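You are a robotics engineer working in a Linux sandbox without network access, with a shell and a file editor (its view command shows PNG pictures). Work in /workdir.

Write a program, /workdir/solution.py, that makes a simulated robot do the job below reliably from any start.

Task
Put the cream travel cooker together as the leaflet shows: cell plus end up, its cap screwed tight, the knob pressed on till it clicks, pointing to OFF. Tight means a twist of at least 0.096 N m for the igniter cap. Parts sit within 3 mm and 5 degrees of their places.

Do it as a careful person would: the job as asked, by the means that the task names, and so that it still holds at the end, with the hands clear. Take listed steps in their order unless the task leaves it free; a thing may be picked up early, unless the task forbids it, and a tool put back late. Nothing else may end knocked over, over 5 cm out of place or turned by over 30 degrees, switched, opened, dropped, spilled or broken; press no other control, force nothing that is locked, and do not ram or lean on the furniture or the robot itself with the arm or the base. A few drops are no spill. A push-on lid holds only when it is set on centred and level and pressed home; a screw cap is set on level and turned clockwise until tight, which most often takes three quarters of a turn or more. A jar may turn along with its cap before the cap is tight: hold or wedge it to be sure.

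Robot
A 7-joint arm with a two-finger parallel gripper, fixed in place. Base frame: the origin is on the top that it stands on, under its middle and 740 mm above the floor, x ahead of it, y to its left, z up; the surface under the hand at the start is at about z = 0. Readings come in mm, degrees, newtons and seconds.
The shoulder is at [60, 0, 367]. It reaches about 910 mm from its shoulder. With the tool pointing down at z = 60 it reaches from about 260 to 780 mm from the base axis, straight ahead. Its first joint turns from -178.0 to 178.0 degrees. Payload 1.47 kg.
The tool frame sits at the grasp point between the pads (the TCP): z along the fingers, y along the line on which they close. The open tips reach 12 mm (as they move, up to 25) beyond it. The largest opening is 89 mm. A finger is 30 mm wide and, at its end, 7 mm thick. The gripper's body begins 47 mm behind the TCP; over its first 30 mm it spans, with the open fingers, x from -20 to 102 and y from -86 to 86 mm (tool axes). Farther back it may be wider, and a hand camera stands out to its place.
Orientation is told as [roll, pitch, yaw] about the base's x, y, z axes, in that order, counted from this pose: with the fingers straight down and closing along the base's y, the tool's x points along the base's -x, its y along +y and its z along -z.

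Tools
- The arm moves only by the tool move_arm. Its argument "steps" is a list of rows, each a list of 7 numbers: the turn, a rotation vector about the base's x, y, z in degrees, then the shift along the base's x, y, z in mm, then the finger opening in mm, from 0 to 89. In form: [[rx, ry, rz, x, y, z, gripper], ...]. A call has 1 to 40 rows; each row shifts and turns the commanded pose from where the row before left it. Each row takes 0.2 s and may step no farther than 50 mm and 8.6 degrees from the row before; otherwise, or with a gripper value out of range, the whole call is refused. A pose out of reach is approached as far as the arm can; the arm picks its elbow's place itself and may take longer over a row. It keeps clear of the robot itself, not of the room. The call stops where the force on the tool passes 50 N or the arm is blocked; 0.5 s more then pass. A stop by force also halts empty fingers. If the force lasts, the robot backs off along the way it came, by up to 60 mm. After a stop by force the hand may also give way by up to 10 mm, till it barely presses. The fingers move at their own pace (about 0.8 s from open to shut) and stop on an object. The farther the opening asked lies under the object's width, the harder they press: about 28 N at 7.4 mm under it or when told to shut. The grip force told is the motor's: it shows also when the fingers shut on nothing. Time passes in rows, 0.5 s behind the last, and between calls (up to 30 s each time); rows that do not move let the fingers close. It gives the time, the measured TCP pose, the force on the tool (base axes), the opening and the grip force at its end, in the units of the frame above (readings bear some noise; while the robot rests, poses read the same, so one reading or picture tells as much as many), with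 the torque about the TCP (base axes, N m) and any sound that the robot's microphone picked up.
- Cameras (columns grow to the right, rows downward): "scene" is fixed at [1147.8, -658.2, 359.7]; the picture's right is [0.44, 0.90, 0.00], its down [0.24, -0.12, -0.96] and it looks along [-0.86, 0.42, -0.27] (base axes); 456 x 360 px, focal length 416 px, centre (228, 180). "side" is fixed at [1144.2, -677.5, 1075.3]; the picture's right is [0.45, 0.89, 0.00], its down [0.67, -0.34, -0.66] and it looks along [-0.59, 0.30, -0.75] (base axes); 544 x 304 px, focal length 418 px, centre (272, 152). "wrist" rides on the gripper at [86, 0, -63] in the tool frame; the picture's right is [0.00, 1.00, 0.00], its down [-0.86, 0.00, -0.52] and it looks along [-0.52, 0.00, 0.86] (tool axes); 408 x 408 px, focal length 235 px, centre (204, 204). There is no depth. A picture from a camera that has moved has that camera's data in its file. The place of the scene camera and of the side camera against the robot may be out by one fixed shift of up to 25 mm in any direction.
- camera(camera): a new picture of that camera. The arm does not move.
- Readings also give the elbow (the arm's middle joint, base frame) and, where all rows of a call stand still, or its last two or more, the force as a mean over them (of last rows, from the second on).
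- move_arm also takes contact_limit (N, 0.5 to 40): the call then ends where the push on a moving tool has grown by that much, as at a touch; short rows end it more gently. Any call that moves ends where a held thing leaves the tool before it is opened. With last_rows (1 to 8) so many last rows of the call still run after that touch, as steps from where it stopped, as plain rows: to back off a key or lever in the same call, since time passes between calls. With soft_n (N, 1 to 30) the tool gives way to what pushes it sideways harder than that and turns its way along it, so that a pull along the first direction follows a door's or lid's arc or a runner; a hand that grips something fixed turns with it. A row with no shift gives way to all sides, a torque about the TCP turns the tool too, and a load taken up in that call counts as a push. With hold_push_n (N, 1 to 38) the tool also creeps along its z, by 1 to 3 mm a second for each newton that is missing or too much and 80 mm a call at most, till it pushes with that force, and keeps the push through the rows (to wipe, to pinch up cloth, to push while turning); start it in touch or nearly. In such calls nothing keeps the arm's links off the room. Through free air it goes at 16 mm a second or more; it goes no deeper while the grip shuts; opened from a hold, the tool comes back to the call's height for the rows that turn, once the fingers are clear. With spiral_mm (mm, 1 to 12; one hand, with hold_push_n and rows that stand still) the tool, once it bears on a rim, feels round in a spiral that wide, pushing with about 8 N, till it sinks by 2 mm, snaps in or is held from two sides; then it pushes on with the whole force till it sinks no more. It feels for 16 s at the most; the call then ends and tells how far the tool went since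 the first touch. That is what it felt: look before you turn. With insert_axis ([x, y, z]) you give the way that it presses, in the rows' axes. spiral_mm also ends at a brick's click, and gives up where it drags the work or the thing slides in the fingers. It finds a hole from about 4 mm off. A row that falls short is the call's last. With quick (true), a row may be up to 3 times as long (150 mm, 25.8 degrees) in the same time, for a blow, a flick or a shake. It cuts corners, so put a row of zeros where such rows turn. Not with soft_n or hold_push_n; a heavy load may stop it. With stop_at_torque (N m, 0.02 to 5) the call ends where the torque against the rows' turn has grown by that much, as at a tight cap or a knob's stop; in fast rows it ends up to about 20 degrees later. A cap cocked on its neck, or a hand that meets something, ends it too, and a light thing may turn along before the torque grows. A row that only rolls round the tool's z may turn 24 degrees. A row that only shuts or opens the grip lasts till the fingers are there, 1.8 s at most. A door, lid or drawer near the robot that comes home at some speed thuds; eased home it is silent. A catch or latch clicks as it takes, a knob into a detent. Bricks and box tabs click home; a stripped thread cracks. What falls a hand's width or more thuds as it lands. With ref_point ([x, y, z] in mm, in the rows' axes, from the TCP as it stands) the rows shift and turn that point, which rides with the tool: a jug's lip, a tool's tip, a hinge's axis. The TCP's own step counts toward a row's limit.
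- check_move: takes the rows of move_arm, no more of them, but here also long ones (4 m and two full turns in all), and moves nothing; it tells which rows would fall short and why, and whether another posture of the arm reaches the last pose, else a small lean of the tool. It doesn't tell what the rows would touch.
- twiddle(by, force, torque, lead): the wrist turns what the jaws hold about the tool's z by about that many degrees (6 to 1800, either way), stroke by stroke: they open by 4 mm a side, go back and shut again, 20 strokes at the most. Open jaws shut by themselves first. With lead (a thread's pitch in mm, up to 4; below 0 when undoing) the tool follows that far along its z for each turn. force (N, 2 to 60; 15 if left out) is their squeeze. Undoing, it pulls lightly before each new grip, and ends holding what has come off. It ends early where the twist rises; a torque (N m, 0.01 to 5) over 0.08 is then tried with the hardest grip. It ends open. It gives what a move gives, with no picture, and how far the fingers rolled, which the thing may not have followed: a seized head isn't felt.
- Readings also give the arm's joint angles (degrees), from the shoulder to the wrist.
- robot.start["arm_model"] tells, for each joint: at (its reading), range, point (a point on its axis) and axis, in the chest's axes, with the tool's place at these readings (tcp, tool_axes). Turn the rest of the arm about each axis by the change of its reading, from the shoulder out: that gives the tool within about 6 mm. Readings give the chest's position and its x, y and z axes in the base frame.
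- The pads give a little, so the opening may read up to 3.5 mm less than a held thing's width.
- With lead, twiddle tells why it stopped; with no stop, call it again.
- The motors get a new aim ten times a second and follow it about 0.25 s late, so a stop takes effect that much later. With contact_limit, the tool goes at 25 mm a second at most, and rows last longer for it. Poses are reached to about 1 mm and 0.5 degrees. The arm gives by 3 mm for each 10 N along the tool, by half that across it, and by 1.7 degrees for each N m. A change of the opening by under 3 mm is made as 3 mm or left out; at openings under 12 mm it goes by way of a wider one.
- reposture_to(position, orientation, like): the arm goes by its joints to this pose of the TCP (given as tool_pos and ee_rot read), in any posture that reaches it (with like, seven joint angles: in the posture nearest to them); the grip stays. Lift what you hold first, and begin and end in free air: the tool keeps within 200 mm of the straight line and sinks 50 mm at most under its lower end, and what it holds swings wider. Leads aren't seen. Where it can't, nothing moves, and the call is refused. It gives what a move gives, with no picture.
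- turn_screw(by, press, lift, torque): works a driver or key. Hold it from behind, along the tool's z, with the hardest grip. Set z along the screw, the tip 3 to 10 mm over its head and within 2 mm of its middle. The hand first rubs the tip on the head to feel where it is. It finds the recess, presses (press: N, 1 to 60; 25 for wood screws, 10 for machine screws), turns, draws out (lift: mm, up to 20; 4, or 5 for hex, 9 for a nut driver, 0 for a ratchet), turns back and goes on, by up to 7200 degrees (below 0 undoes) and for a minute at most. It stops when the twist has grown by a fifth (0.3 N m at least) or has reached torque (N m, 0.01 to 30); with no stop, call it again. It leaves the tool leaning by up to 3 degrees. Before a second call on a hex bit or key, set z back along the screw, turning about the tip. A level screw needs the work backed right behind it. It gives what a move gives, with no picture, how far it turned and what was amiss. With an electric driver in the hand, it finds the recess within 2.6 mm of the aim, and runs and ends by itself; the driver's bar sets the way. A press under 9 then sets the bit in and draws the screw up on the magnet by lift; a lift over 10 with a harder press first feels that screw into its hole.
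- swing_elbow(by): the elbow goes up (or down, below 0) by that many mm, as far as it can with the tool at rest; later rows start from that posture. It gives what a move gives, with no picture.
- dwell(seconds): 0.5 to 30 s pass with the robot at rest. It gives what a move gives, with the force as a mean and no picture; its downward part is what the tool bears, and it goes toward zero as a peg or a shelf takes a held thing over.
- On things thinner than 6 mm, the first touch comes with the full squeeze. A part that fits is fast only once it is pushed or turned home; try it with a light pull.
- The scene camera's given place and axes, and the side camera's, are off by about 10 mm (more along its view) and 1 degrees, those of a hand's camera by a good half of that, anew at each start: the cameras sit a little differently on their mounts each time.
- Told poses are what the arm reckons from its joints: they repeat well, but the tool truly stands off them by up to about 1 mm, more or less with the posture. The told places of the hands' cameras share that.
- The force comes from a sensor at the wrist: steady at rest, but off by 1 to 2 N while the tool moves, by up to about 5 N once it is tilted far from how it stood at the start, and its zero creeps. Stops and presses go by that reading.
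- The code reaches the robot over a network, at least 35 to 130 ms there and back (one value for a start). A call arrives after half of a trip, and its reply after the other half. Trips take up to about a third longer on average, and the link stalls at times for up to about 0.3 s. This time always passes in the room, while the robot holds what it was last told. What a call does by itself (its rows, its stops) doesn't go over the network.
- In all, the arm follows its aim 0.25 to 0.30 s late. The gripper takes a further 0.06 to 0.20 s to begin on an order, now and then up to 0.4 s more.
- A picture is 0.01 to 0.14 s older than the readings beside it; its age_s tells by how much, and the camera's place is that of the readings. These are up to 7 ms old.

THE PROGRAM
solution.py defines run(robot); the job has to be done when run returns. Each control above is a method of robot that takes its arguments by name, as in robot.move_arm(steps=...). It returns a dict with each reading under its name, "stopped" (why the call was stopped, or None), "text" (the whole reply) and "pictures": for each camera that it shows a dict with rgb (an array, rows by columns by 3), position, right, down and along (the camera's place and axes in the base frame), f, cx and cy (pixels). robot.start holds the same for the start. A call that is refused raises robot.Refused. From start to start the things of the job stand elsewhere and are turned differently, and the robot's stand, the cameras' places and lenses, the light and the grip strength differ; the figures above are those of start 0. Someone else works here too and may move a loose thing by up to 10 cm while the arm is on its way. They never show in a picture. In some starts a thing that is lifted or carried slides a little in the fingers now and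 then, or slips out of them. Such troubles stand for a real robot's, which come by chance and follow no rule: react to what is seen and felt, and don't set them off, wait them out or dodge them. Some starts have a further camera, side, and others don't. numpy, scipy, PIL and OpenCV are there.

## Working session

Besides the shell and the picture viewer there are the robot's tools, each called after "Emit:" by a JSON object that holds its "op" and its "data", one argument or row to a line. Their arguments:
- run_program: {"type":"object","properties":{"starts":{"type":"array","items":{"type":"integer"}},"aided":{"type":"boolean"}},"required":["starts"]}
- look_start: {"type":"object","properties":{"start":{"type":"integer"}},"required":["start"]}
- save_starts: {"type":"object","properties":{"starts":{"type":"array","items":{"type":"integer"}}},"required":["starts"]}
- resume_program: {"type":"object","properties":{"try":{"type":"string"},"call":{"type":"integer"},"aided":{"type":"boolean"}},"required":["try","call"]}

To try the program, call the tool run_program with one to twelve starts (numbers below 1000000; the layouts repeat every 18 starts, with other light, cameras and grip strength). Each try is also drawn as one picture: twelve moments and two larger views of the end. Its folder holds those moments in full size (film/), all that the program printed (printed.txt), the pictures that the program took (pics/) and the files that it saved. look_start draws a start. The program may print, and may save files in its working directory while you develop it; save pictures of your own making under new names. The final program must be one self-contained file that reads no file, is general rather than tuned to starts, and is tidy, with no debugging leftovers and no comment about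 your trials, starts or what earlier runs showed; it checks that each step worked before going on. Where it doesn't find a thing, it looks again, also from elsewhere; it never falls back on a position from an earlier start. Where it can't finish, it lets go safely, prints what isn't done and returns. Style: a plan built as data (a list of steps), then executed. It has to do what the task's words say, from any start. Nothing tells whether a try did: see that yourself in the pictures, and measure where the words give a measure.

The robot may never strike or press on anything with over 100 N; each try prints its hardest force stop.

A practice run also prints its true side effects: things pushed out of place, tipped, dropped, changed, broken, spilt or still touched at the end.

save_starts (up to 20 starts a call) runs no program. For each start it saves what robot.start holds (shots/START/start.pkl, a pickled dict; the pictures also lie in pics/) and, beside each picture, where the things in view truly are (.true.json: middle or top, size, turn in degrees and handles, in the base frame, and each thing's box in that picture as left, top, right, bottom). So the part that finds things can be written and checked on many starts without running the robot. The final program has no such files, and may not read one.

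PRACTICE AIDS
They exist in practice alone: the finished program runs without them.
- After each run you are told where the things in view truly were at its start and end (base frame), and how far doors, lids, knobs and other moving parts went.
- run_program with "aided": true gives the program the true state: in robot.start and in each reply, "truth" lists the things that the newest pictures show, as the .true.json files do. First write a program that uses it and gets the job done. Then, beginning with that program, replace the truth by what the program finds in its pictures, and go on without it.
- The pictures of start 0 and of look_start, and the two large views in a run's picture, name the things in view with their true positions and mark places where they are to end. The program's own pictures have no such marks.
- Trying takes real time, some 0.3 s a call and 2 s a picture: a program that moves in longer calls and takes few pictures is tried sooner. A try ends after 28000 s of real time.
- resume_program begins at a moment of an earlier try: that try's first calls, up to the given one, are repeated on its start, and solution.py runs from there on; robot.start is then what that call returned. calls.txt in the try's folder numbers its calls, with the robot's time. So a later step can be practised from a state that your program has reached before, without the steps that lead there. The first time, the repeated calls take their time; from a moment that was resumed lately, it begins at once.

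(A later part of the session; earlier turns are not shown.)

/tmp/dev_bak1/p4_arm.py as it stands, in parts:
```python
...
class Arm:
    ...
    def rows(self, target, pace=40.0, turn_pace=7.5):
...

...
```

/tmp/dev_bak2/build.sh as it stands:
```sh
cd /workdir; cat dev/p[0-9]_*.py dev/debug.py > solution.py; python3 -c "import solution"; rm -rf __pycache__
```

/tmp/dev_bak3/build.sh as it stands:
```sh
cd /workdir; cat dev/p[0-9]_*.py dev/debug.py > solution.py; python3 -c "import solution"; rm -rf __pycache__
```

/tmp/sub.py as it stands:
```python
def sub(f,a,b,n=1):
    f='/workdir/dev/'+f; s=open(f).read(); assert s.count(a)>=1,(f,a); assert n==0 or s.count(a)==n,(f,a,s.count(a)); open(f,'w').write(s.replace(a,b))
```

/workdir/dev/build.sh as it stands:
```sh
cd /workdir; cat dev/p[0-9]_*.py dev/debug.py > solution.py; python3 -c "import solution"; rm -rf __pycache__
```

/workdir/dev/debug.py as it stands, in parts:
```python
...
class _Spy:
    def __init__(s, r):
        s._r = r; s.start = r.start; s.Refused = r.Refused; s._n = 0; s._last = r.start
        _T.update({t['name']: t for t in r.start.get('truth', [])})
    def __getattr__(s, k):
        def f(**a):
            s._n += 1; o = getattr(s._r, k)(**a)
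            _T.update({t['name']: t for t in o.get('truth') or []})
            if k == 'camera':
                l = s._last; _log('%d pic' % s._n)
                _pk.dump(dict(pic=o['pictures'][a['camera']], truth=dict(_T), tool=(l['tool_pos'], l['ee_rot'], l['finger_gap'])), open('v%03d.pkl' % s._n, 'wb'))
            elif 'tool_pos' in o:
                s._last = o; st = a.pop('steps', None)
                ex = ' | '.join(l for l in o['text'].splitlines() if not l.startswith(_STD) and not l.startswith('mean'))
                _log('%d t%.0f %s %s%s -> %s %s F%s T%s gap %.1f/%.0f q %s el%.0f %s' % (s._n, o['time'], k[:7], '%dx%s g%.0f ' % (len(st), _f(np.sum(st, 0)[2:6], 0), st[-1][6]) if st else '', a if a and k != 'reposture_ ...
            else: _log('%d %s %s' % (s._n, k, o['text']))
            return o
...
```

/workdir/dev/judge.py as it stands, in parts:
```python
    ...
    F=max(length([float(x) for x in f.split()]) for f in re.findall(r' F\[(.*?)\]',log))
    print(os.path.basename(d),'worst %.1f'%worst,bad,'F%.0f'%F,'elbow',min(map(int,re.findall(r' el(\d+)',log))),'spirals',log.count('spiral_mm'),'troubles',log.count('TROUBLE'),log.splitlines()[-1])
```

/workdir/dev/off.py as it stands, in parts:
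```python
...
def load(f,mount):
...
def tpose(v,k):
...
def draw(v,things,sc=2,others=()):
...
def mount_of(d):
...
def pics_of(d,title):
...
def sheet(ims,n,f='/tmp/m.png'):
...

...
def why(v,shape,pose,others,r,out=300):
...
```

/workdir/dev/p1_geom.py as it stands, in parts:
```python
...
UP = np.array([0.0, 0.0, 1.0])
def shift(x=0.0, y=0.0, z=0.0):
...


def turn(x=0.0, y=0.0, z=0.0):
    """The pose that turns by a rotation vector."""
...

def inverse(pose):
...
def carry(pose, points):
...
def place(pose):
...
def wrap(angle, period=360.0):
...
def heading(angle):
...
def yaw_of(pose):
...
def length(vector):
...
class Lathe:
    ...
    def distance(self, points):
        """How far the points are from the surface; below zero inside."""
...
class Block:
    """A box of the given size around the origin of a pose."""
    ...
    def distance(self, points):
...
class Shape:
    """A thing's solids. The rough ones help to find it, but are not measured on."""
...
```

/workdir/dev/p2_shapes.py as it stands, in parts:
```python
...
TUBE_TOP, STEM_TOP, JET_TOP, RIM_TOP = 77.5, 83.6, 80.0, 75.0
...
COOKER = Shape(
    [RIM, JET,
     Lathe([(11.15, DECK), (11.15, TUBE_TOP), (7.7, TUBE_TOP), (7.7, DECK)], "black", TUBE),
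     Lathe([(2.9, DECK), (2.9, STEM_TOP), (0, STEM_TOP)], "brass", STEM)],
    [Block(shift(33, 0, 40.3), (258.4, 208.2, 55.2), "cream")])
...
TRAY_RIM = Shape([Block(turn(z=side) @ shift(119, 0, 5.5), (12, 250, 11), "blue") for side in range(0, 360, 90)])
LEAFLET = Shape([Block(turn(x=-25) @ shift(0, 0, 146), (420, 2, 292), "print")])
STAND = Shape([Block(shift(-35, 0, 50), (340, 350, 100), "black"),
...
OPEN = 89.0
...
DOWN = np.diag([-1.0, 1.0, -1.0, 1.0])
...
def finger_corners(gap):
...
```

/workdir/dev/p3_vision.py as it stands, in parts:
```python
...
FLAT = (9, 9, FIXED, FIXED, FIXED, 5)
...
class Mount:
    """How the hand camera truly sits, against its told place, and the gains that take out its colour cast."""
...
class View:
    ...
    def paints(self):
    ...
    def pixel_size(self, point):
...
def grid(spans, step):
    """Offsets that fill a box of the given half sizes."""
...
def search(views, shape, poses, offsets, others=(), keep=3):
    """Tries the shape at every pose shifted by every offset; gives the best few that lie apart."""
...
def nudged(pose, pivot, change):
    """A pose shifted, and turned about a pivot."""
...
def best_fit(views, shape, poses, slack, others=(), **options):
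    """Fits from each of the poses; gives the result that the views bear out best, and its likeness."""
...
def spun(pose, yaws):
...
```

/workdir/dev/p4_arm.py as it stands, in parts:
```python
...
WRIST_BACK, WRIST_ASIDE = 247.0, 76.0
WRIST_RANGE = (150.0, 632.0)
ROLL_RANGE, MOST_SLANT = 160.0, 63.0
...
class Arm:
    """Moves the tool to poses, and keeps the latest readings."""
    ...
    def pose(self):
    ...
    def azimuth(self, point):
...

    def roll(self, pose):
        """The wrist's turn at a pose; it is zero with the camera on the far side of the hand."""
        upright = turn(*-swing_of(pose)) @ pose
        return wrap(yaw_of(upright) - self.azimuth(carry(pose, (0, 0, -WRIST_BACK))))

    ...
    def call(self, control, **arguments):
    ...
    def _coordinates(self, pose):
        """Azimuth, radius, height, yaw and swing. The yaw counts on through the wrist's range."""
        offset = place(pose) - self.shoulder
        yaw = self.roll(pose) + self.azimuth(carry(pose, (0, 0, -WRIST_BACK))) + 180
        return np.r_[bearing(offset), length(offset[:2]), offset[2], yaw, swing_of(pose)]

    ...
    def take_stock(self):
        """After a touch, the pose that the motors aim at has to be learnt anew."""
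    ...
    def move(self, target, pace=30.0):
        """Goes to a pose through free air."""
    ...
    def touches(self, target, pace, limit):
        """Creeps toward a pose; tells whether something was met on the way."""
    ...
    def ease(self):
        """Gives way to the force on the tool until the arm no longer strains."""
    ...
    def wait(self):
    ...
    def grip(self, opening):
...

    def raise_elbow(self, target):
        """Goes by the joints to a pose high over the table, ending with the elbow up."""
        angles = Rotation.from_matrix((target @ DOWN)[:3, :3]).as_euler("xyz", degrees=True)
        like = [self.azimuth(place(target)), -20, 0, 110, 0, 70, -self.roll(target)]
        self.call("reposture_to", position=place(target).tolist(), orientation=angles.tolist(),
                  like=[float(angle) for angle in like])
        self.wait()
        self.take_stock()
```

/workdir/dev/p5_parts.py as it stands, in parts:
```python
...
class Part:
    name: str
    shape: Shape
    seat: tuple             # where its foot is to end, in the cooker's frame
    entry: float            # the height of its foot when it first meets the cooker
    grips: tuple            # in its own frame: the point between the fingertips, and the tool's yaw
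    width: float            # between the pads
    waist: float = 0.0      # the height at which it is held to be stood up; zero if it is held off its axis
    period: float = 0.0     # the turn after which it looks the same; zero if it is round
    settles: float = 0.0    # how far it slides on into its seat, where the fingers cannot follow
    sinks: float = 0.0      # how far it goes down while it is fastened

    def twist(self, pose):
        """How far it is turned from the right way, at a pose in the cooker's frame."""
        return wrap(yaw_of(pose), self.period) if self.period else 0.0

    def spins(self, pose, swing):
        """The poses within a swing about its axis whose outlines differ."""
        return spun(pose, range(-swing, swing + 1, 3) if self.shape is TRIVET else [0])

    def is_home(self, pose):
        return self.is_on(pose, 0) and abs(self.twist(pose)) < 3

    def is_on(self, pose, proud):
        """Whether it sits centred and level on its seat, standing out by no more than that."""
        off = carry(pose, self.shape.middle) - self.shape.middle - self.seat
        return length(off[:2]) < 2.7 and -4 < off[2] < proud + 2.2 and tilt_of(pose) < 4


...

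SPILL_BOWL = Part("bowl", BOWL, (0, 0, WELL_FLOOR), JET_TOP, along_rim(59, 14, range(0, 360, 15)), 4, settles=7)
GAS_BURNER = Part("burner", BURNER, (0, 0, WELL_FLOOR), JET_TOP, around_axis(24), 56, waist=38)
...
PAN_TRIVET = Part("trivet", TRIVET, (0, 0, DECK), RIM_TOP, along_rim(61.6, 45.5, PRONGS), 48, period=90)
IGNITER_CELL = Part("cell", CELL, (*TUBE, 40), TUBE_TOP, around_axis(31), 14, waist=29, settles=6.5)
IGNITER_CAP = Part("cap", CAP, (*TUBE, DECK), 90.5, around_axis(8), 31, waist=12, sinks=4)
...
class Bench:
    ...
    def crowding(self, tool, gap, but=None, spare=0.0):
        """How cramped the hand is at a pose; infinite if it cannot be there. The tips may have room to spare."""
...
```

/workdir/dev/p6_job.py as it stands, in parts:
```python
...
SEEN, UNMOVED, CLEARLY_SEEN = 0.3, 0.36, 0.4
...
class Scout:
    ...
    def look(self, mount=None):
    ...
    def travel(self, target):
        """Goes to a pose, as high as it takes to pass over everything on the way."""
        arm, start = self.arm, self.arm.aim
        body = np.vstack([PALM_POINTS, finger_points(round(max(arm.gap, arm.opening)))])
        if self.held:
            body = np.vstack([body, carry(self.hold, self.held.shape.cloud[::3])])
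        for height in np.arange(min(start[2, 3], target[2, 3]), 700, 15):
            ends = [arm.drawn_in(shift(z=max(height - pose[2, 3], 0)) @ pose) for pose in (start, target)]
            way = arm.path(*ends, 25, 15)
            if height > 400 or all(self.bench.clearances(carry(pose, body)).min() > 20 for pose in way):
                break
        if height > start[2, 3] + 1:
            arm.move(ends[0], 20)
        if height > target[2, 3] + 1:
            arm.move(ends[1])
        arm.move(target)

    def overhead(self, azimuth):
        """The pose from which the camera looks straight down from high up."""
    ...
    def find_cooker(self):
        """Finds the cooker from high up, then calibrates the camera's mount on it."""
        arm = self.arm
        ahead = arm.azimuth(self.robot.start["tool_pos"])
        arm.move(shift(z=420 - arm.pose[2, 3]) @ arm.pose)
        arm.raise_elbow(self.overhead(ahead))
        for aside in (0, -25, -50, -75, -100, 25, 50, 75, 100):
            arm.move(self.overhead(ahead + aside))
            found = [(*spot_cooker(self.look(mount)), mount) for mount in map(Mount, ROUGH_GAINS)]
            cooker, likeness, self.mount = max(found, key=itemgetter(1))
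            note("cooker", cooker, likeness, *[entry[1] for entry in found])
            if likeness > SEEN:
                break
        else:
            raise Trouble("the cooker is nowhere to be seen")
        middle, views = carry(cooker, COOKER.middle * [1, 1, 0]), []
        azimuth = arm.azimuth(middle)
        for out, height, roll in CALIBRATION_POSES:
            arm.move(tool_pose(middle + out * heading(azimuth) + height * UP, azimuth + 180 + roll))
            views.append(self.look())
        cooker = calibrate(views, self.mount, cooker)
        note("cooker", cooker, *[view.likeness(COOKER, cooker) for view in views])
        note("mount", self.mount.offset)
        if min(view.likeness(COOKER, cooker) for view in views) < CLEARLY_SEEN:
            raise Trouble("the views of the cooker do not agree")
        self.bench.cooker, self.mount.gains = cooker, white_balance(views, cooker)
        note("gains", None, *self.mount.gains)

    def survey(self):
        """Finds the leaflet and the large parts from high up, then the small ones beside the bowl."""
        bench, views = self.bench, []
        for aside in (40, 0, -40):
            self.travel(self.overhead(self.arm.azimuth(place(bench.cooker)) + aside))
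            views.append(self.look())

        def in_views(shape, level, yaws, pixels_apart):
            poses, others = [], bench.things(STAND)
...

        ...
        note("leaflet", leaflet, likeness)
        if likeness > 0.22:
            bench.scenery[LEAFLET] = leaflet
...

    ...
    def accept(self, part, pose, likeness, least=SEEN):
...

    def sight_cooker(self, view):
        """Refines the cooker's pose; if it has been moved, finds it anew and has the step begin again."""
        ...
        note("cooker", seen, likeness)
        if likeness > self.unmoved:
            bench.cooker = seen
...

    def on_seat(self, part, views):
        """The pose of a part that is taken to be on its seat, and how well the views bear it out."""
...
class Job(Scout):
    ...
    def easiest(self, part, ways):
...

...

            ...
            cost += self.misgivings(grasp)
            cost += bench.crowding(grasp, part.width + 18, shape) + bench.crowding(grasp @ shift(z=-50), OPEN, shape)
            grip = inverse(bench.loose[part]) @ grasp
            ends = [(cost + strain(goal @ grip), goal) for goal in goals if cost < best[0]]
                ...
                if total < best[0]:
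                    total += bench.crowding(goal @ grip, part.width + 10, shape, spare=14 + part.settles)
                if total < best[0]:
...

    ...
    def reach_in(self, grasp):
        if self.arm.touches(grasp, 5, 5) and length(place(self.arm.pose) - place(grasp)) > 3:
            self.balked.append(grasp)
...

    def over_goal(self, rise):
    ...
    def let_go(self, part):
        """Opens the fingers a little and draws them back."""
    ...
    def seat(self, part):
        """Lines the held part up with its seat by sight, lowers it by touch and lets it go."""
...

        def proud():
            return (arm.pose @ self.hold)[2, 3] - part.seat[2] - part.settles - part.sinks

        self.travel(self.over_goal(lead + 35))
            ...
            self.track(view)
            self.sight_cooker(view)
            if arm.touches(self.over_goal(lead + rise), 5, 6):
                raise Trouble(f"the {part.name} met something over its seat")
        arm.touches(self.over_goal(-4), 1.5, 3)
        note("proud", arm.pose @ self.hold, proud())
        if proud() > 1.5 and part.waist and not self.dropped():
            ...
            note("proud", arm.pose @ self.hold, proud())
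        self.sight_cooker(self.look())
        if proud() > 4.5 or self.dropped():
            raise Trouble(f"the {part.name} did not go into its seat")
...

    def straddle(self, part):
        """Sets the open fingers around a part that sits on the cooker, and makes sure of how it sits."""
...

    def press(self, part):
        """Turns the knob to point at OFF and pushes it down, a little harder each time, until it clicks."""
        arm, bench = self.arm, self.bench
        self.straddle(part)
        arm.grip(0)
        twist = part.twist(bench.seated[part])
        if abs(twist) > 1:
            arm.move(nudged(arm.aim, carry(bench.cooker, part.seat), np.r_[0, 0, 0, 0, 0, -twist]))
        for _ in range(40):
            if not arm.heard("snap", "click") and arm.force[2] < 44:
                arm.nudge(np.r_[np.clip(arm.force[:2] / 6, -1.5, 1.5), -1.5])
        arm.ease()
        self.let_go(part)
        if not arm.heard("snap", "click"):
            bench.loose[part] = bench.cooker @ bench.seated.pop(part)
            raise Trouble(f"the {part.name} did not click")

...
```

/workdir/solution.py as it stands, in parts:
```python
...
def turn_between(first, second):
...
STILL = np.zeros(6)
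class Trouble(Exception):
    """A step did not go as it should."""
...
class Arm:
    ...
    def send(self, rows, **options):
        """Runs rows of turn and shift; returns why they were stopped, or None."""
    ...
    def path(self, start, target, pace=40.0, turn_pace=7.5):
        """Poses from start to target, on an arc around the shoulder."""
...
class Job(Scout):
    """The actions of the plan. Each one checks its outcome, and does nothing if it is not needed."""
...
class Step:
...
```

```bash
cd /workdir; python3 - <<'E'
exec(open('/tmp/sub.py').read())
f='p4_arm.py'
sub(f,'''    def raise_elbow(self, target):
        """Goes by the joints to a pose high over the table, ending with the elbow up."""
        angles = Rotation.from_matrix((target @ DOWN)[:3, :3]).as_euler("xyz", degrees=True)
        like = [self.azimuth(place(target)), -20, 0, 110, 0, 70, -self.roll(target)]
        self.call("reposture_to", position=place(target).tolist(), orientation=angles.tolist(),
                  like=[float(angle) for angle in like])
        self.wait()
        self.take_stock()
''','''    def reposture(self, target, bends=(-20, 110, 70)):
        """Goes by the joints to a pose in free air, ending untwisted and with the elbow up."""
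        angles = Rotation.from_matrix((target @ DOWN)[:3, :3]).as_euler("xyz", degrees=True)
        like = [self.plane(target), bends[0], 0, bends[1], 0, bends[2], -self.roll(target)]
        self.call("reposture_to", position=place(target).tolist(), orientation=angles.tolist(),
                  like=[float(angle) for angle in like])
        self.wait()
        self.take_stock()

    def square_elbow(self):
        """The elbow drifts aside as the arm moves; this brings it back on top, with the tool in place."""

        def far_aside():
            return abs((self.reading["elbow"] - self.shoulder) @ heading(self.plane(self.pose) + 90)) > 45

        for _ in range(4):
            if far_aside():
                self.call("swing_elbow", by=300)
                self.take_stock()
        joints = self.reading["joint angles"]
        if abs(joints[2]) > 15 and not far_aside():
            with suppress(Trouble):
                self.reposture(self.aim, joints[1::2])
''')
sub(f,'''    def roll(self, pose):''','''    def plane(self, pose):
        """The azimuth of the upright plane in which the arm lies at a pose."""
        return self.azimuth(carry(pose, (0, 0, -WRIST_BACK)))

    def roll(self, pose):''')
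sub(f,'''yaw_of(upright) - self.azimuth(carry(pose, (0, 0, -WRIST_BACK))))''','''yaw_of(upright) - self.plane(pose))''')
sub(f,'''self.roll(pose) + self.azimuth(carry(pose, (0, 0, -WRIST_BACK))) + 180''','''self.roll(pose) + self.plane(pose) + 180''')
sub(f,'''WRIST_RANGE = (150.0, 632.0)''','''WRIST_RANGE = (160.0, 632.0)''')
f='p5_parts.py'
sub(f,'''    settles: float = 0.0    # how far it slides on into its seat, where the fingers cannot follow
''','''    ledge: float = 0.0      # the height below which the fingertips cannot follow it into its seat
''')
sub(f,'4, settles=7)','4, ledge=RIM_TOP)')
sub(f,'settles=6.5','ledge=TUBE_TOP')
f='p6_job.py'
sub(f,'arm.raise_elbow(','arm.reposture(')
sub(f,'''        if height > target[2, 3] + 1:
            arm.move(ends[1])
        arm.move(target)
''','''        arm.move(ends[1])
        arm.square_elbow()
        arm.move(target)
''')
sub(f,'''            views.append(self.look())
        cooker = calibrate''','''            arm.square_elbow()
            views.append(self.look())
        cooker = calibrate''')
sub(f,'spare=14 + part.settles','spare=21 if part.ledge else 14')
sub(f,'''            cost += bench.crowding(grasp, part.width + 18, shape) + bench.crowding(grasp @ shift(z=-50), OPEN, shape)
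''','''            cost += max(bench.crowding(grasp, part.width + play, shape) for play in (0, 18))
            cost += bench.crowding(grasp @ shift(z=-50), OPEN, shape)
''')
sub(f,'self.arm.touches(grasp, 5, 5)','self.arm.touches(grasp, 3, 5)')
sub(f,'''        def proud():
            return (arm.pose @ self.hold)[2, 3] - part.seat[2] - part.settles - part.sinks
''','''        def lowered(rise):
            tool = self.over_goal(rise)
            return shift(z=max(part.ledge + 2 - carry(tool, finger_corners(part.width))[:, 2].min(), 0)) @ tool

        def proud():
            return (arm.pose - lowered(part.sinks))[2, 3]
''')
sub(f,'''arm.touches(self.over_goal(-4), 1.5, 3)
        note''','''arm.touches(lowered(-4), 1.5, 3)
        note''')
sub(f,'''        self.sight_cooker(self.look())
        if proud()''','''        self.sight_cooker(self.look(), close_up=True)
        if proud()''')
sub(f,'''        self.sight_cooker(view)
        self.accept(part, *self.on_seat(part, [view]))
        if part not in''','''        self.sight_cooker(view, close_up=True)
        self.accept(part, *self.on_seat(part, [view]))
        if part not in''')
sub(f,'def sight_cooker(self, view):','def sight_cooker(self, view, close_up=False):')
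sub(f,'if likeness > self.unmoved:','if likeness > self.unmoved - 0.12 * close_up:')
sub(f,'''        """Turns the knob to point at OFF and pushes it down, a little harder each time, until it clicks."""
        arm, bench = self.arm, self.bench
        self.straddle(part)
        arm.grip(0)
        twist = part.twist(bench.seated[part])
        if abs(twist) > 1:
            arm.move(nudged(arm.aim, carry(bench.cooker, part.seat), np.r_[0, 0, 0, 0, 0, -twist]))
''','''        """Pushes the knob down, a little harder each time, until it clicks."""
        arm, bench = self.arm, self.bench
        self.straddle(part)
        arm.grip(0)
        self.point_to_off(part)
''')
sub(f,'''        arm.ease()
        self.let_go(part)
''','''        arm.ease()
        self.point_to_off(part)
        self.let_go(part)
''')
sub(f,'''    def press(self, part):''','''    def point_to_off(self, part):
        """Turns the gripped knob on its stem if its pointer is off the mark."""
        seen, likeness = self.on_seat(part, [self.look()])
        twist = part.twist(inverse(self.bench.cooker) @ seen)
        if likeness > SEEN and abs(twist) > 1.2:
            self.arm.move(nudged(self.arm.aim, place(seen), np.r_[0, 0, 0, 0, 0, -twist]))

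    def press(self, part):''')
sub('debug.py',"np.array(o['joint angles'])[[2, 3, 6]]","np.array(o['joint angles'])[[2, 3, 6, 1]]")
sub('judge.py',"'troubles',","'leant',log.count('leant'),'blocked',log.count('was blocked'),'q3',max(abs(int(x)) for x in re.findall(r' q \\[(-?\\d+)',log)[2:]),'troubles',")
E
sh dev/build.sh; cat > /tmp/a.py <<'E'
exec(open('/workdir/dev/off.py').read())
arm=Arm(FakeRobot)
def forearm(pose):
    j=carry(pose,(0,0,-WRIST_BACK)); o=heading(arm.azimuth(j)); o2=o-pose[:3,2]*(o@pose[:3,2]); W=j-76*o2/length(o2); d=W-arm.shoulder; L=length(d); u=d/L; side=np.cross(UP,u); side/=length(side); up=np.cross(u,side)
    a=(298**2+L*L-351**2)/(2*L); E=arm.shoulder+a*u+np.sqrt(max(298**2-a*a,0))*up; n=np.cross((W-E)/351,side)
    return np.array([E+t*(W-E)+s*side+h*n for t in np.linspace(0,1,15) for s in np.linspace(-90,90,8) for h in (-60,0)])
for d in sorted(glob.glob('runs/01[56]*')):
    v=load(sorted(glob.glob(d+'/v*.pkl'))[-1],Mount()); Lf=inverse(tpose(v,'leaflet')); rows=[]
    for l in open(d+'/log.txt'):
        if '# == ' in l: cur=l.split('== ')[1].strip()
        m=re.search(r'^(\d+) t.*-> \[(.*?)\] \[(.*?)\]',l)
        if m:
            arm.reading=dict(tool_pos=[float(x) for x in m.group(2).split()],ee_rot=[float(x) for x in m.group(3).split()])
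            rows.append((round(LEAFLET.distance(carry(Lf,forearm(arm.pose))).min()),cur))
    print(d[5:],min(rows))
E
python3 /tmp/a.py; grep -h "# leaflet" runs/016*/log.txt | cut -c1-140
```

```text
015_start11 (118, 'put the cell in, plus end up seat')
015_start12 (110, 'put the cell in, plus end up seat')
015_start13 (156, 'press the knob on, pointing to OFF press')
015_start3 (129, 'set the trivet on the deck pick')
015_start6 (112, 'put the cell in, plus end up seat')
015_start9 (118, 'press the knob on, pointing to OFF press')
016_start24 (113, 'put the cell in, plus end up seat')
016_start36 (101, 'set the burner on the jet pick')
016_start37 (113, 'set the trivet on the deck pick')
016_start38 (106, 'set the trivet on the deck pick')
016_start40 (118, 'set the trivet on the deck pick')
016_start41 (93, 'set the trivet on the deck pick')
016_start43 (119, 'set the trivet on the deck pick')
016_start46 (113, 'screw the cap on tight seat')
016_start50 (65, 'set the burner on the jet pick')
016_start51 (174, 'set the spill bowl into the well pick')
016_start52 (52, 'set the trivet on the deck seat')
016_start53 (128, 'set the trivet on the deck pick')
   # leaflet [121.2 -400.9 0.0] yaw 85.0 zax [-0.0 -0.0] 0.43   ERR [-2.4 1.5 -0.0] yaw -1.0 true tilt 0
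   # leaflet [450.4 114.5 0.0] yaw 110.3 zax [-0.0 -0.0] 0.16   ERR [-132.6 71.2 -0.0] yaw 96.3 true tilt 0
   # leaflet [424.0 -281.5 0.0] yaw 126.5 zax [-0.0 -0.0] 0.32   ERR [-3.2 0.4 -0.0] yaw -0.5 true tilt 0
   # leaflet [140.5 -486.8 0.0] yaw 89.8 zax [-0.0 -0.0] 0.37   ERR [-1.5 -1.5 -0.0] yaw -0.2 true tilt 0
   # leaflet [437.7 -278.8 0.0] yaw 131.7 zax [-0.0 -0.0] 0.31   ERR [2.0 -1.6 -0.0] yaw 0.7 true tilt 0
   # leaflet [382.0 -215.0 0.0] yaw 137.7 zax [-0.0 0.0] 0.33   ERR [-11.6 -5.9 0.0] yaw 3.7 true tilt 0
   # leaflet [93.1 -558.9 0.0] yaw 82.8 zax [-0.0 0.0] 0.30   ERR [-3.2 -0.9 -0.0] yaw 0.8 true tilt 0
   # leaflet [94.8 -371.5 0.0] yaw 76.2 zax [-0.0 0.0] 0.31   ERR [-1.5 1.3 -0.0] yaw 0.2 true tilt 0
   # leaflet [579.1 -144.6 -0.0] yaw 178.8 zax [0.0 0.0] 0.19   ERR [143.1 -192.6 0.0] yaw 179.8 true tilt 0
   # leaflet [96.7 -366.1 0.0] yaw 88.6 zax [-0.0 0.0] 0.41   ERR [-2.3 -0.7 -0.0] yaw 0.6 true tilt 0
   # leaflet [551.2 -370.3 0.0] yaw 120.0 zax [0.0 -0.0] 0.33   ERR [1.1 -7.3 -0.0] yaw -1.0 true tilt 0
   # leaflet [117.7 -360.9 0.0] yaw 106.6 zax [-0.0 0.0] 0.38   ERR [-3.3 -1.2 -0.0] yaw 0.6 true tilt 0
```

```bash
cd /workdir; cat > /tmp/a.py <<'E'
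exec(open('/workdir/dev/off.py').read())
ims=[]
for d in ('runs/016_start36','runs/016_start50'):
    m=mount_of(d); vs=[load(f,m) for f,a in pics_of(d,'find the parts')[:3]]
    for v in vs:
        p=tpose(vs[-1],'leaflet'); print(why(v,LEAFLET,p,[],200)[0]); ims.append(draw(v,[(LEAFLET,p)],sc=1))
    ims+= [cv2.cvtColor((255*v.paints['print']).astype(np.uint8),cv2.COLOR_GRAY2BGR) for v in vs[1:2]]
sheet(ims,4)
E
python3 /tmp/a.py
```

```text
0.46 n235/240 e0.57 print:64:0.81
0.64 n73/184 e0.78 print:20:0.83
0.00 n0/140 e0.00 print:0:0.00
0.44 n219/236 e0.55 print:63:0.79
0.68 n87/192 e0.82 print:22:0.83
0.00 n23/148 e0.80 print:5:0.83
```

View /tmp/m.png

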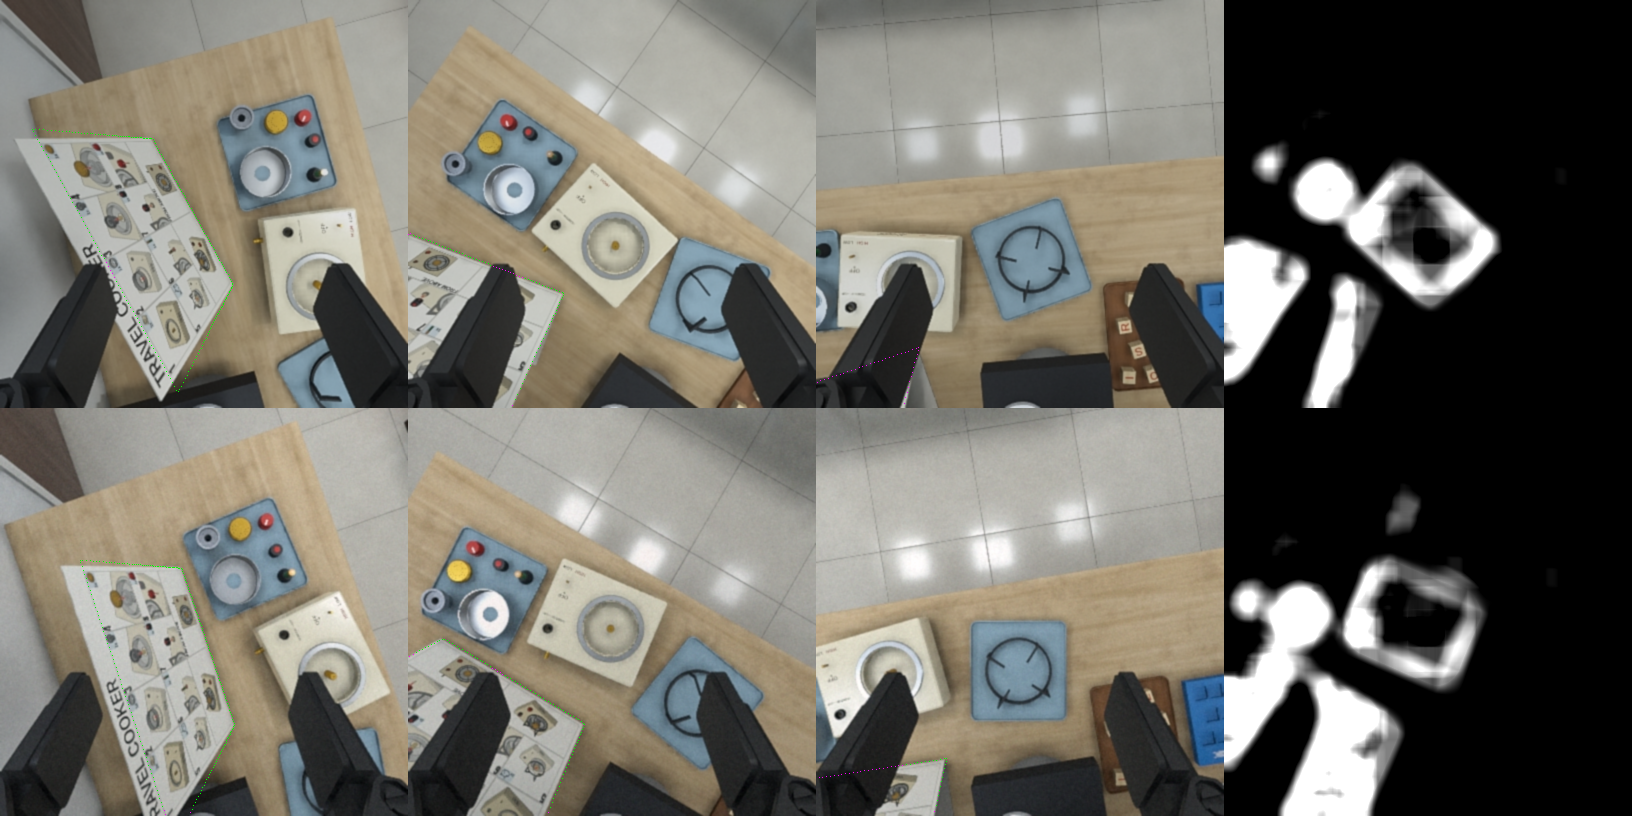

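```bash
cd /workdir; cat > /tmp/a.py <<'E'
exec(open('/workdir/dev/off.py').read())
for d in sorted(glob.glob('runs/01[56]*'))[::2]+['runs/016_start36']:
    m=mount_of(d); vs=[load(f,m) for f,a in pics_of(d,'find the parts')[:3]]; p0=tpose(vs[-1],'leaflet'); res=[]
    for lean,h in product((22,25,28,30,32,35),(285,292,297,303,310)):
        sh=Shape([Block(turn(x=-lean) @ shift(0, 0, h/2), (420, 2, h), "print")])
        p,l=best_fit(vs,sh,[p0],FLAT,reaches=(4,2,1.5)); res.append((round(float(l),2),lean,h,place(inverse(p0)@p).round().tolist()))
    print(d[5:],sorted(res)[::-1][:3],flush=True)
E
time python3 /tmp/a.py
```

```text
015_start11 [(0.43, 30, 303, [2.0, 0.0, 0.0]), (0.4, 30, 310, [1.0, -2.0, -0.0]), (0.39, 30, 297, [2.0, -1.0, -0.0])]
015_start13 [(0.52, 30, 303, [-0.0, 2.0, 0.0]), (0.48, 32, 297, [1.0, 1.0, -0.0]), (0.48, 32, 292, [1.0, 3.0, 0.0])]
015_start6 [(0.65, 32, 292, [-2.0, 2.0, 0.0]), (0.64, 32, 297, [-2.0, -1.0, -0.0]), (0.63, 30, 310, [-1.0, -1.0, -0.0])]
016_start24 [(0.47, 28, 285, [1.0, 0.0, 0.0]), (0.45, 28, 297, [1.0, 1.0, 0.0]), (0.45, 28, 292, [1.0, 0.0, 0.0])]
016_start37 [(0.62, 30, 303, [1.0, -1.0, 0.0]), (0.52, 28, 303, [1.0, 1.0, 0.0]), (0.48, 30, 297, [0.0, 0.0, 0.0])]
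016_start40 [(0.5, 30, 303, [0.0, -1.0, 0.0]), (0.41, 28, 310, [-1.0, -1.0, 0.0]), (0.4, 30, 297, [-0.0, -0.0, 0.0])]
016_start43 [(0.48, 30, 303, [-1.0, -1.0, 0.0]), (0.45, 30, 297, [0.0, -0.0, 0.0]), (0.43, 28, 310, [-1.0, 1.0, 0.0])]
016_start50 [(0.65, 30, 303, [2.0, 2.0, -0.0]), (0.6, 28, 310, [2.0, 2.0, -0.0]), (0.6, 28, 303, [3.0, 2.0, -0.0])]
016_start52 [(0.5, 30, 303, [-1.0, -0.0, 0.0]), (0.47, 30, 310, [-1.0, -2.0, -0.0]), (0.47, 30, 297, [-1.0, -1.0, 0.0])]
016_start36 [(0.5, 30, 303, [2.0, 2.0, -0.0]), (0.48, 28, 310, [2.0, 2.0, -0.0]), (0.46, 32, 297, [1.0, 2.0, 0.0])]
real	0m11.801s
user	0m10.909s
sys	0m0.287s
```

```bash
cd /workdir; python3 - <<'E'
exec(open('/tmp/sub.py').read())
sub('p2_shapes.py','turn(x=-25) @ shift(0, 0, 146), (420, 2, 292)','turn(x=-30) @ shift(0, 0, 151.5), (420, 2, 303)')
E
sh dev/build.sh; cat > /tmp/a.py <<'E'
exec(open('/workdir/dev/off.py').read())
for d in sorted(glob.glob('runs/01[456]*'))[int(sys.argv[1])::2]:
    m=mount_of(d); views=[load(f,m) for f,a in pics_of(d,'find the parts')[:3]]; p0=tpose(views[-1],'leaflet'); others=[(COOKER,tpose(views[-1],'cooker'))]; poses=[]
    for view in views:
        start = shift(*place(view.camera)[:2], 0)
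        poses += search([view], LEAFLET, spun(start, range(0,360,6)), grid((380, 380, 0), 4.5 * view.pixel_size(place(start))), others)
    r=sorted([(round(float(l),2),round(length(place(p)-place(p0))),round(wrap(yaw_of(p)-yaw_of(p0)))) for q in poses for p,l in [best_fit(views, LEAFLET, [q], FLAT, others, reaches=(6, 4, 3, 2, 2))]])[::-1]
    print(d[5:],r[0],'false',[x for x in r if x[1]>40][:1],flush=True)
E
(python3 /tmp/a.py 0 > /tmp/o0 & python3 /tmp/a.py 1 > /tmp/o1; wait); cat /tmp/o0 /tmp/o1
```

```text
014_start0 (0.43, 8, -1) false [(0.15, 295, 160)]
014_start4 (0.6, 1, 0) false [(0.18, 194, -179)]
014_start6 (0.57, 2, -1) false [(0.33, 209, -1)]
014_start8 (0.53, 2, 0) false [(0.15, 309, -55)]
015_start11 (0.42, 2, 0) false [(0.13, 136, -170)]
015_start13 (0.52, 2, 1) false [(0.2, 130, -99)]
015_start6 (0.57, 4, 0) false [(0.15, 328, 179)]
016_start24 (0.4, 1, -1) false [(0.22, 327, -176)]
016_start37 (0.62, 2, 0) false [(0.16, 192, 173)]
016_start40 (0.53, 2, 0) false [(0.2, 268, 43)]
016_start43 (0.42, 2, 1) false [(0.15, 119, 176)]
016_start50 (0.65, 3, 0) false [(0.17, 362, 179)]
016_start52 (0.5, 1, 0) false [(0.32, 112, 0)]
014_start3 (0.4, 2, -1) false [(0.18, 195, -154)]
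014_start5 (0.74, 2, 0) false [(0.18, 221, 47)]
014_start7 (0.47, 7, -1) false [(0.15, 123, 176)]
014_start9 (0.53, 2, 0) false [(0.22, 131, -95)]
015_start12 (0.37, 2, 0) false [(0.12, 306, -180)]
015_start3 (0.4, 1, 0) false [(0.22, 218, -161)]
015_start9 (0.53, 1, 0) false [(0.21, 131, -95)]
016_start36 (0.5, 3, 0) false [(0.17, 330, -177)]
016_start38 (0.49, 2, 0) false [(0.13, 143, -96)]
016_start41 (0.6, 3, -1) false [(0.23, 212, -1)]
016_start46 (0.36, 1, 0) false [(0.16, 216, -179)]
016_start51 (0.45, 2, 1) false [(0.15, 385, -4)]
016_start53 (0.47, 2, 0) false [(0.27, 111, 0)]
```

```bash
cd /workdir; python3 - <<'E'
exec(open('/tmp/sub.py').read())
sub('p6_job.py','if likeness > 0.22:','if likeness > 0.25:')
E
sh dev/build.sh; for s in 36 37 38; do echo == $s; grep -n -B9 -A16 "!!.*left the tool" runs/016_start$s/log.txt | grep "[0-9] t[0-9].*g0\|tilt 0\.\|tilt [0-9]*\.[0-9]" | cut -c1-210; done
```

```text
== 36
111-62 t134 3x[0 0 0 0] g0  -> [698.3 -253.2 49.9] [-0.1 0.1 160.1] F[0.2 0.2 0.2] T[-0.03 0.01 0.00] gap 54.9/29 q [37 58 15] el415 
115:64 t137 10x[0 0 0 35] g0 {'contact_limit': 9} -> [698.4 -253.2 85.3] [-0.1 0.1 160.1] F[0.1 0.0 -0.1] T[0.01 0.00 0.00] gap 31.8/2 q [38 60 15] el436 !! stopped in row 10: the held thing left the tool; the 
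117-65 t138 3x[0 0 0 0] g0  -> [698.4 -253.2 85.2] [-0.1 0.1 160.1] F[0.1 0.0 -0.1] T[0.00 0.01 -0.01] gap 0.0/22 q [38 60 15] el436 
128-   # burner [699.3 -250.8 3.8] yaw 100.4 zax [-0.0 0.2] 0.69 tilt 0.22 0.65 0.71 0.71   ERR [1.3 2.3 -0.2] yaw -133.6 true tilt 0
== 37
154-81 t158 3x[0 0 0 0] g0  -> [311.5 134.4 28.0] [-0.1 -0.2 169.9] F[0.5 0.2 0.9] T[0.02 0.04 0.01] gap 57.7/28 q [-4 161 63] el620 
158:83 t160 9x[0 0 0 35] g0 {'contact_limit': 9} -> [311.2 133.7 58.0] [-0.1 0.0 169.9] F[-0.2 -0.5 0.1] T[0.07 -0.02 0.00] gap 0.0/13 q [9 164 59] el641 !! stopped in row 7: the held thing left the tool; the c
160-84 t161 3x[0 0 0 0] g0  -> [311.1 133.6 58.0] [-0.1 0.0 169.8] F[0.1 -0.2 0.1] T[0.03 0.02 0.01] gap 0.0/23 q [9 164 59] el641 
171-   # crown [314.2 134.7 3.8] yaw 57.5 zax [0.1 0.1] 0.66 tilt 0.14 0.67 0.61 0.69   ERR [0.2 0.7 -0.2] yaw -77.5 true tilt 0
== 38
201-103 t193 3x[0 0 0 0] g0  -> [302.6 -667.6 74.6] [0.0 8.0 61.3] F[-0.5 -0.5 0.0] T[0.11 -0.06 0.00] gap 49.7/28 q [5 60 58] el444 
205-105 t196 10x[0 0 0 35] g0 {'contact_limit': 9} -> [302.5 -667.5 109.5] [0.1 8.2 60.8] F[-0.1 -0.5 -2.3] T[0.18 0.13 -0.01] gap 49.7/28 q [5 61 58] el464 
210:107 t198 8x[0 0 0 105] g0  -> [303.3 -668.0 191.1] [0.1 8.2 60.8] F[-0.1 -0.3 0.5] T[0.08 -0.02 0.00] gap 0.0/20 q [7 59 57] el495 !! stopped in row 5: the held thing left the tool; the commanded pose is no
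212-108 t200 3x[0 0 0 0] g0  -> [303.3 -668.0 191.1] [0.1 8.2 60.8] F[0.0 -0.3 0.2] T[0.07 0.01 -0.01] gap 0.0/20 q [7 59 57] el495 
223-   # trivet [338.9 -695.9 4.2] yaw -163.5 zax [-0.2 0.5] 0.68 tilt 0.52 0.73 0.68 0.64   ERR [0.8 -0.6 0.2] yaw 0.5 true tilt 0
```

```bash
cd /workdir; cat > dev/drops.py <<'E'


# practice only: lets go of a part on purpose, to exercise the recovery
_DROPS = {606: dict(cell='lift'), 568: dict(cell='rise'), 328: dict(cell=0.5), 389: dict(knob='rise', cap='rise'), 336: dict(burner='rise', knob=0.6), 311: dict(crown=0.8, cap=0.5),
          380: dict(burner=0.5), 580: dict(trivet=0.6, cap=0.9), 324: dict(bowl=0.6), 318: dict(burner=0.9), 316: dict(cell=0.9, knob=1.0), 581: dict(crown=0.3, cap=1.0)}
_seat, _todo = Job.seat, []
def _dropping(job, part):
    if not _todo: _todo.append(dict(_DROPS.get(round([t for t in job.robot.start['truth'] if 'travel' in t['name']][0]['centre'][0]), {})))
    if job.held is part and part.name in _todo[0]:
        when, arm = _todo[0].pop(part.name), job.arm; move = arm.move
        def drop(rows):
            arm.opening = arm.gap + 6; arm.send(rows + [STILL] * 3); arm.grip(0); arm.take_stock(); arm.move = move
            raise Trouble('PRACTICE DROP')
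        def spied(target, pace=30.0):
            if length((place(target) - place(arm.aim))[:2]) < 40: return move(target, pace)
            if when == 'rise': drop([])
            poses = arm.path(arm.aim, target, pace); rows = [np.r_[turn_between(a, b), place(b) - place(a)] for a, b in zip(poses, poses[1:])]
            k = max(int(when * len(rows)), 2); gap = arm.gap
            arm.call('move_arm', steps=[[float(x) for x in r] + [0.0 if i < k - 1 else gap + 6] for i, r in enumerate(rows[:k + 1])]); drop([])
        if when == 'lift': drop([])
        arm.move = spied
    _seat(job, part)
_dropping.__name__ = 'seat'
PLAN = [Step(s.title, tuple(_dropping if a is _seat else a for a in s.actions), s.arguments) for s in PLAN]
E
python3 - <<'E'
exec(open('/tmp/sub.py').read())
sub('debug.py','''            s._n += 1; o =''','''            if _time.time() - s._t0 > 2400: raise TimeoutError('practice limit')
            s._n += 1; o =''')
sub('debug.py','s._n = 0;','s._n = 0; s._t0 = _time.time();')
E
sh dev/build.sh; cat dev/drops.py >> solution.py; python3 -c "import solution"; rm -rf __pycache__
```

```text
(no output)
```

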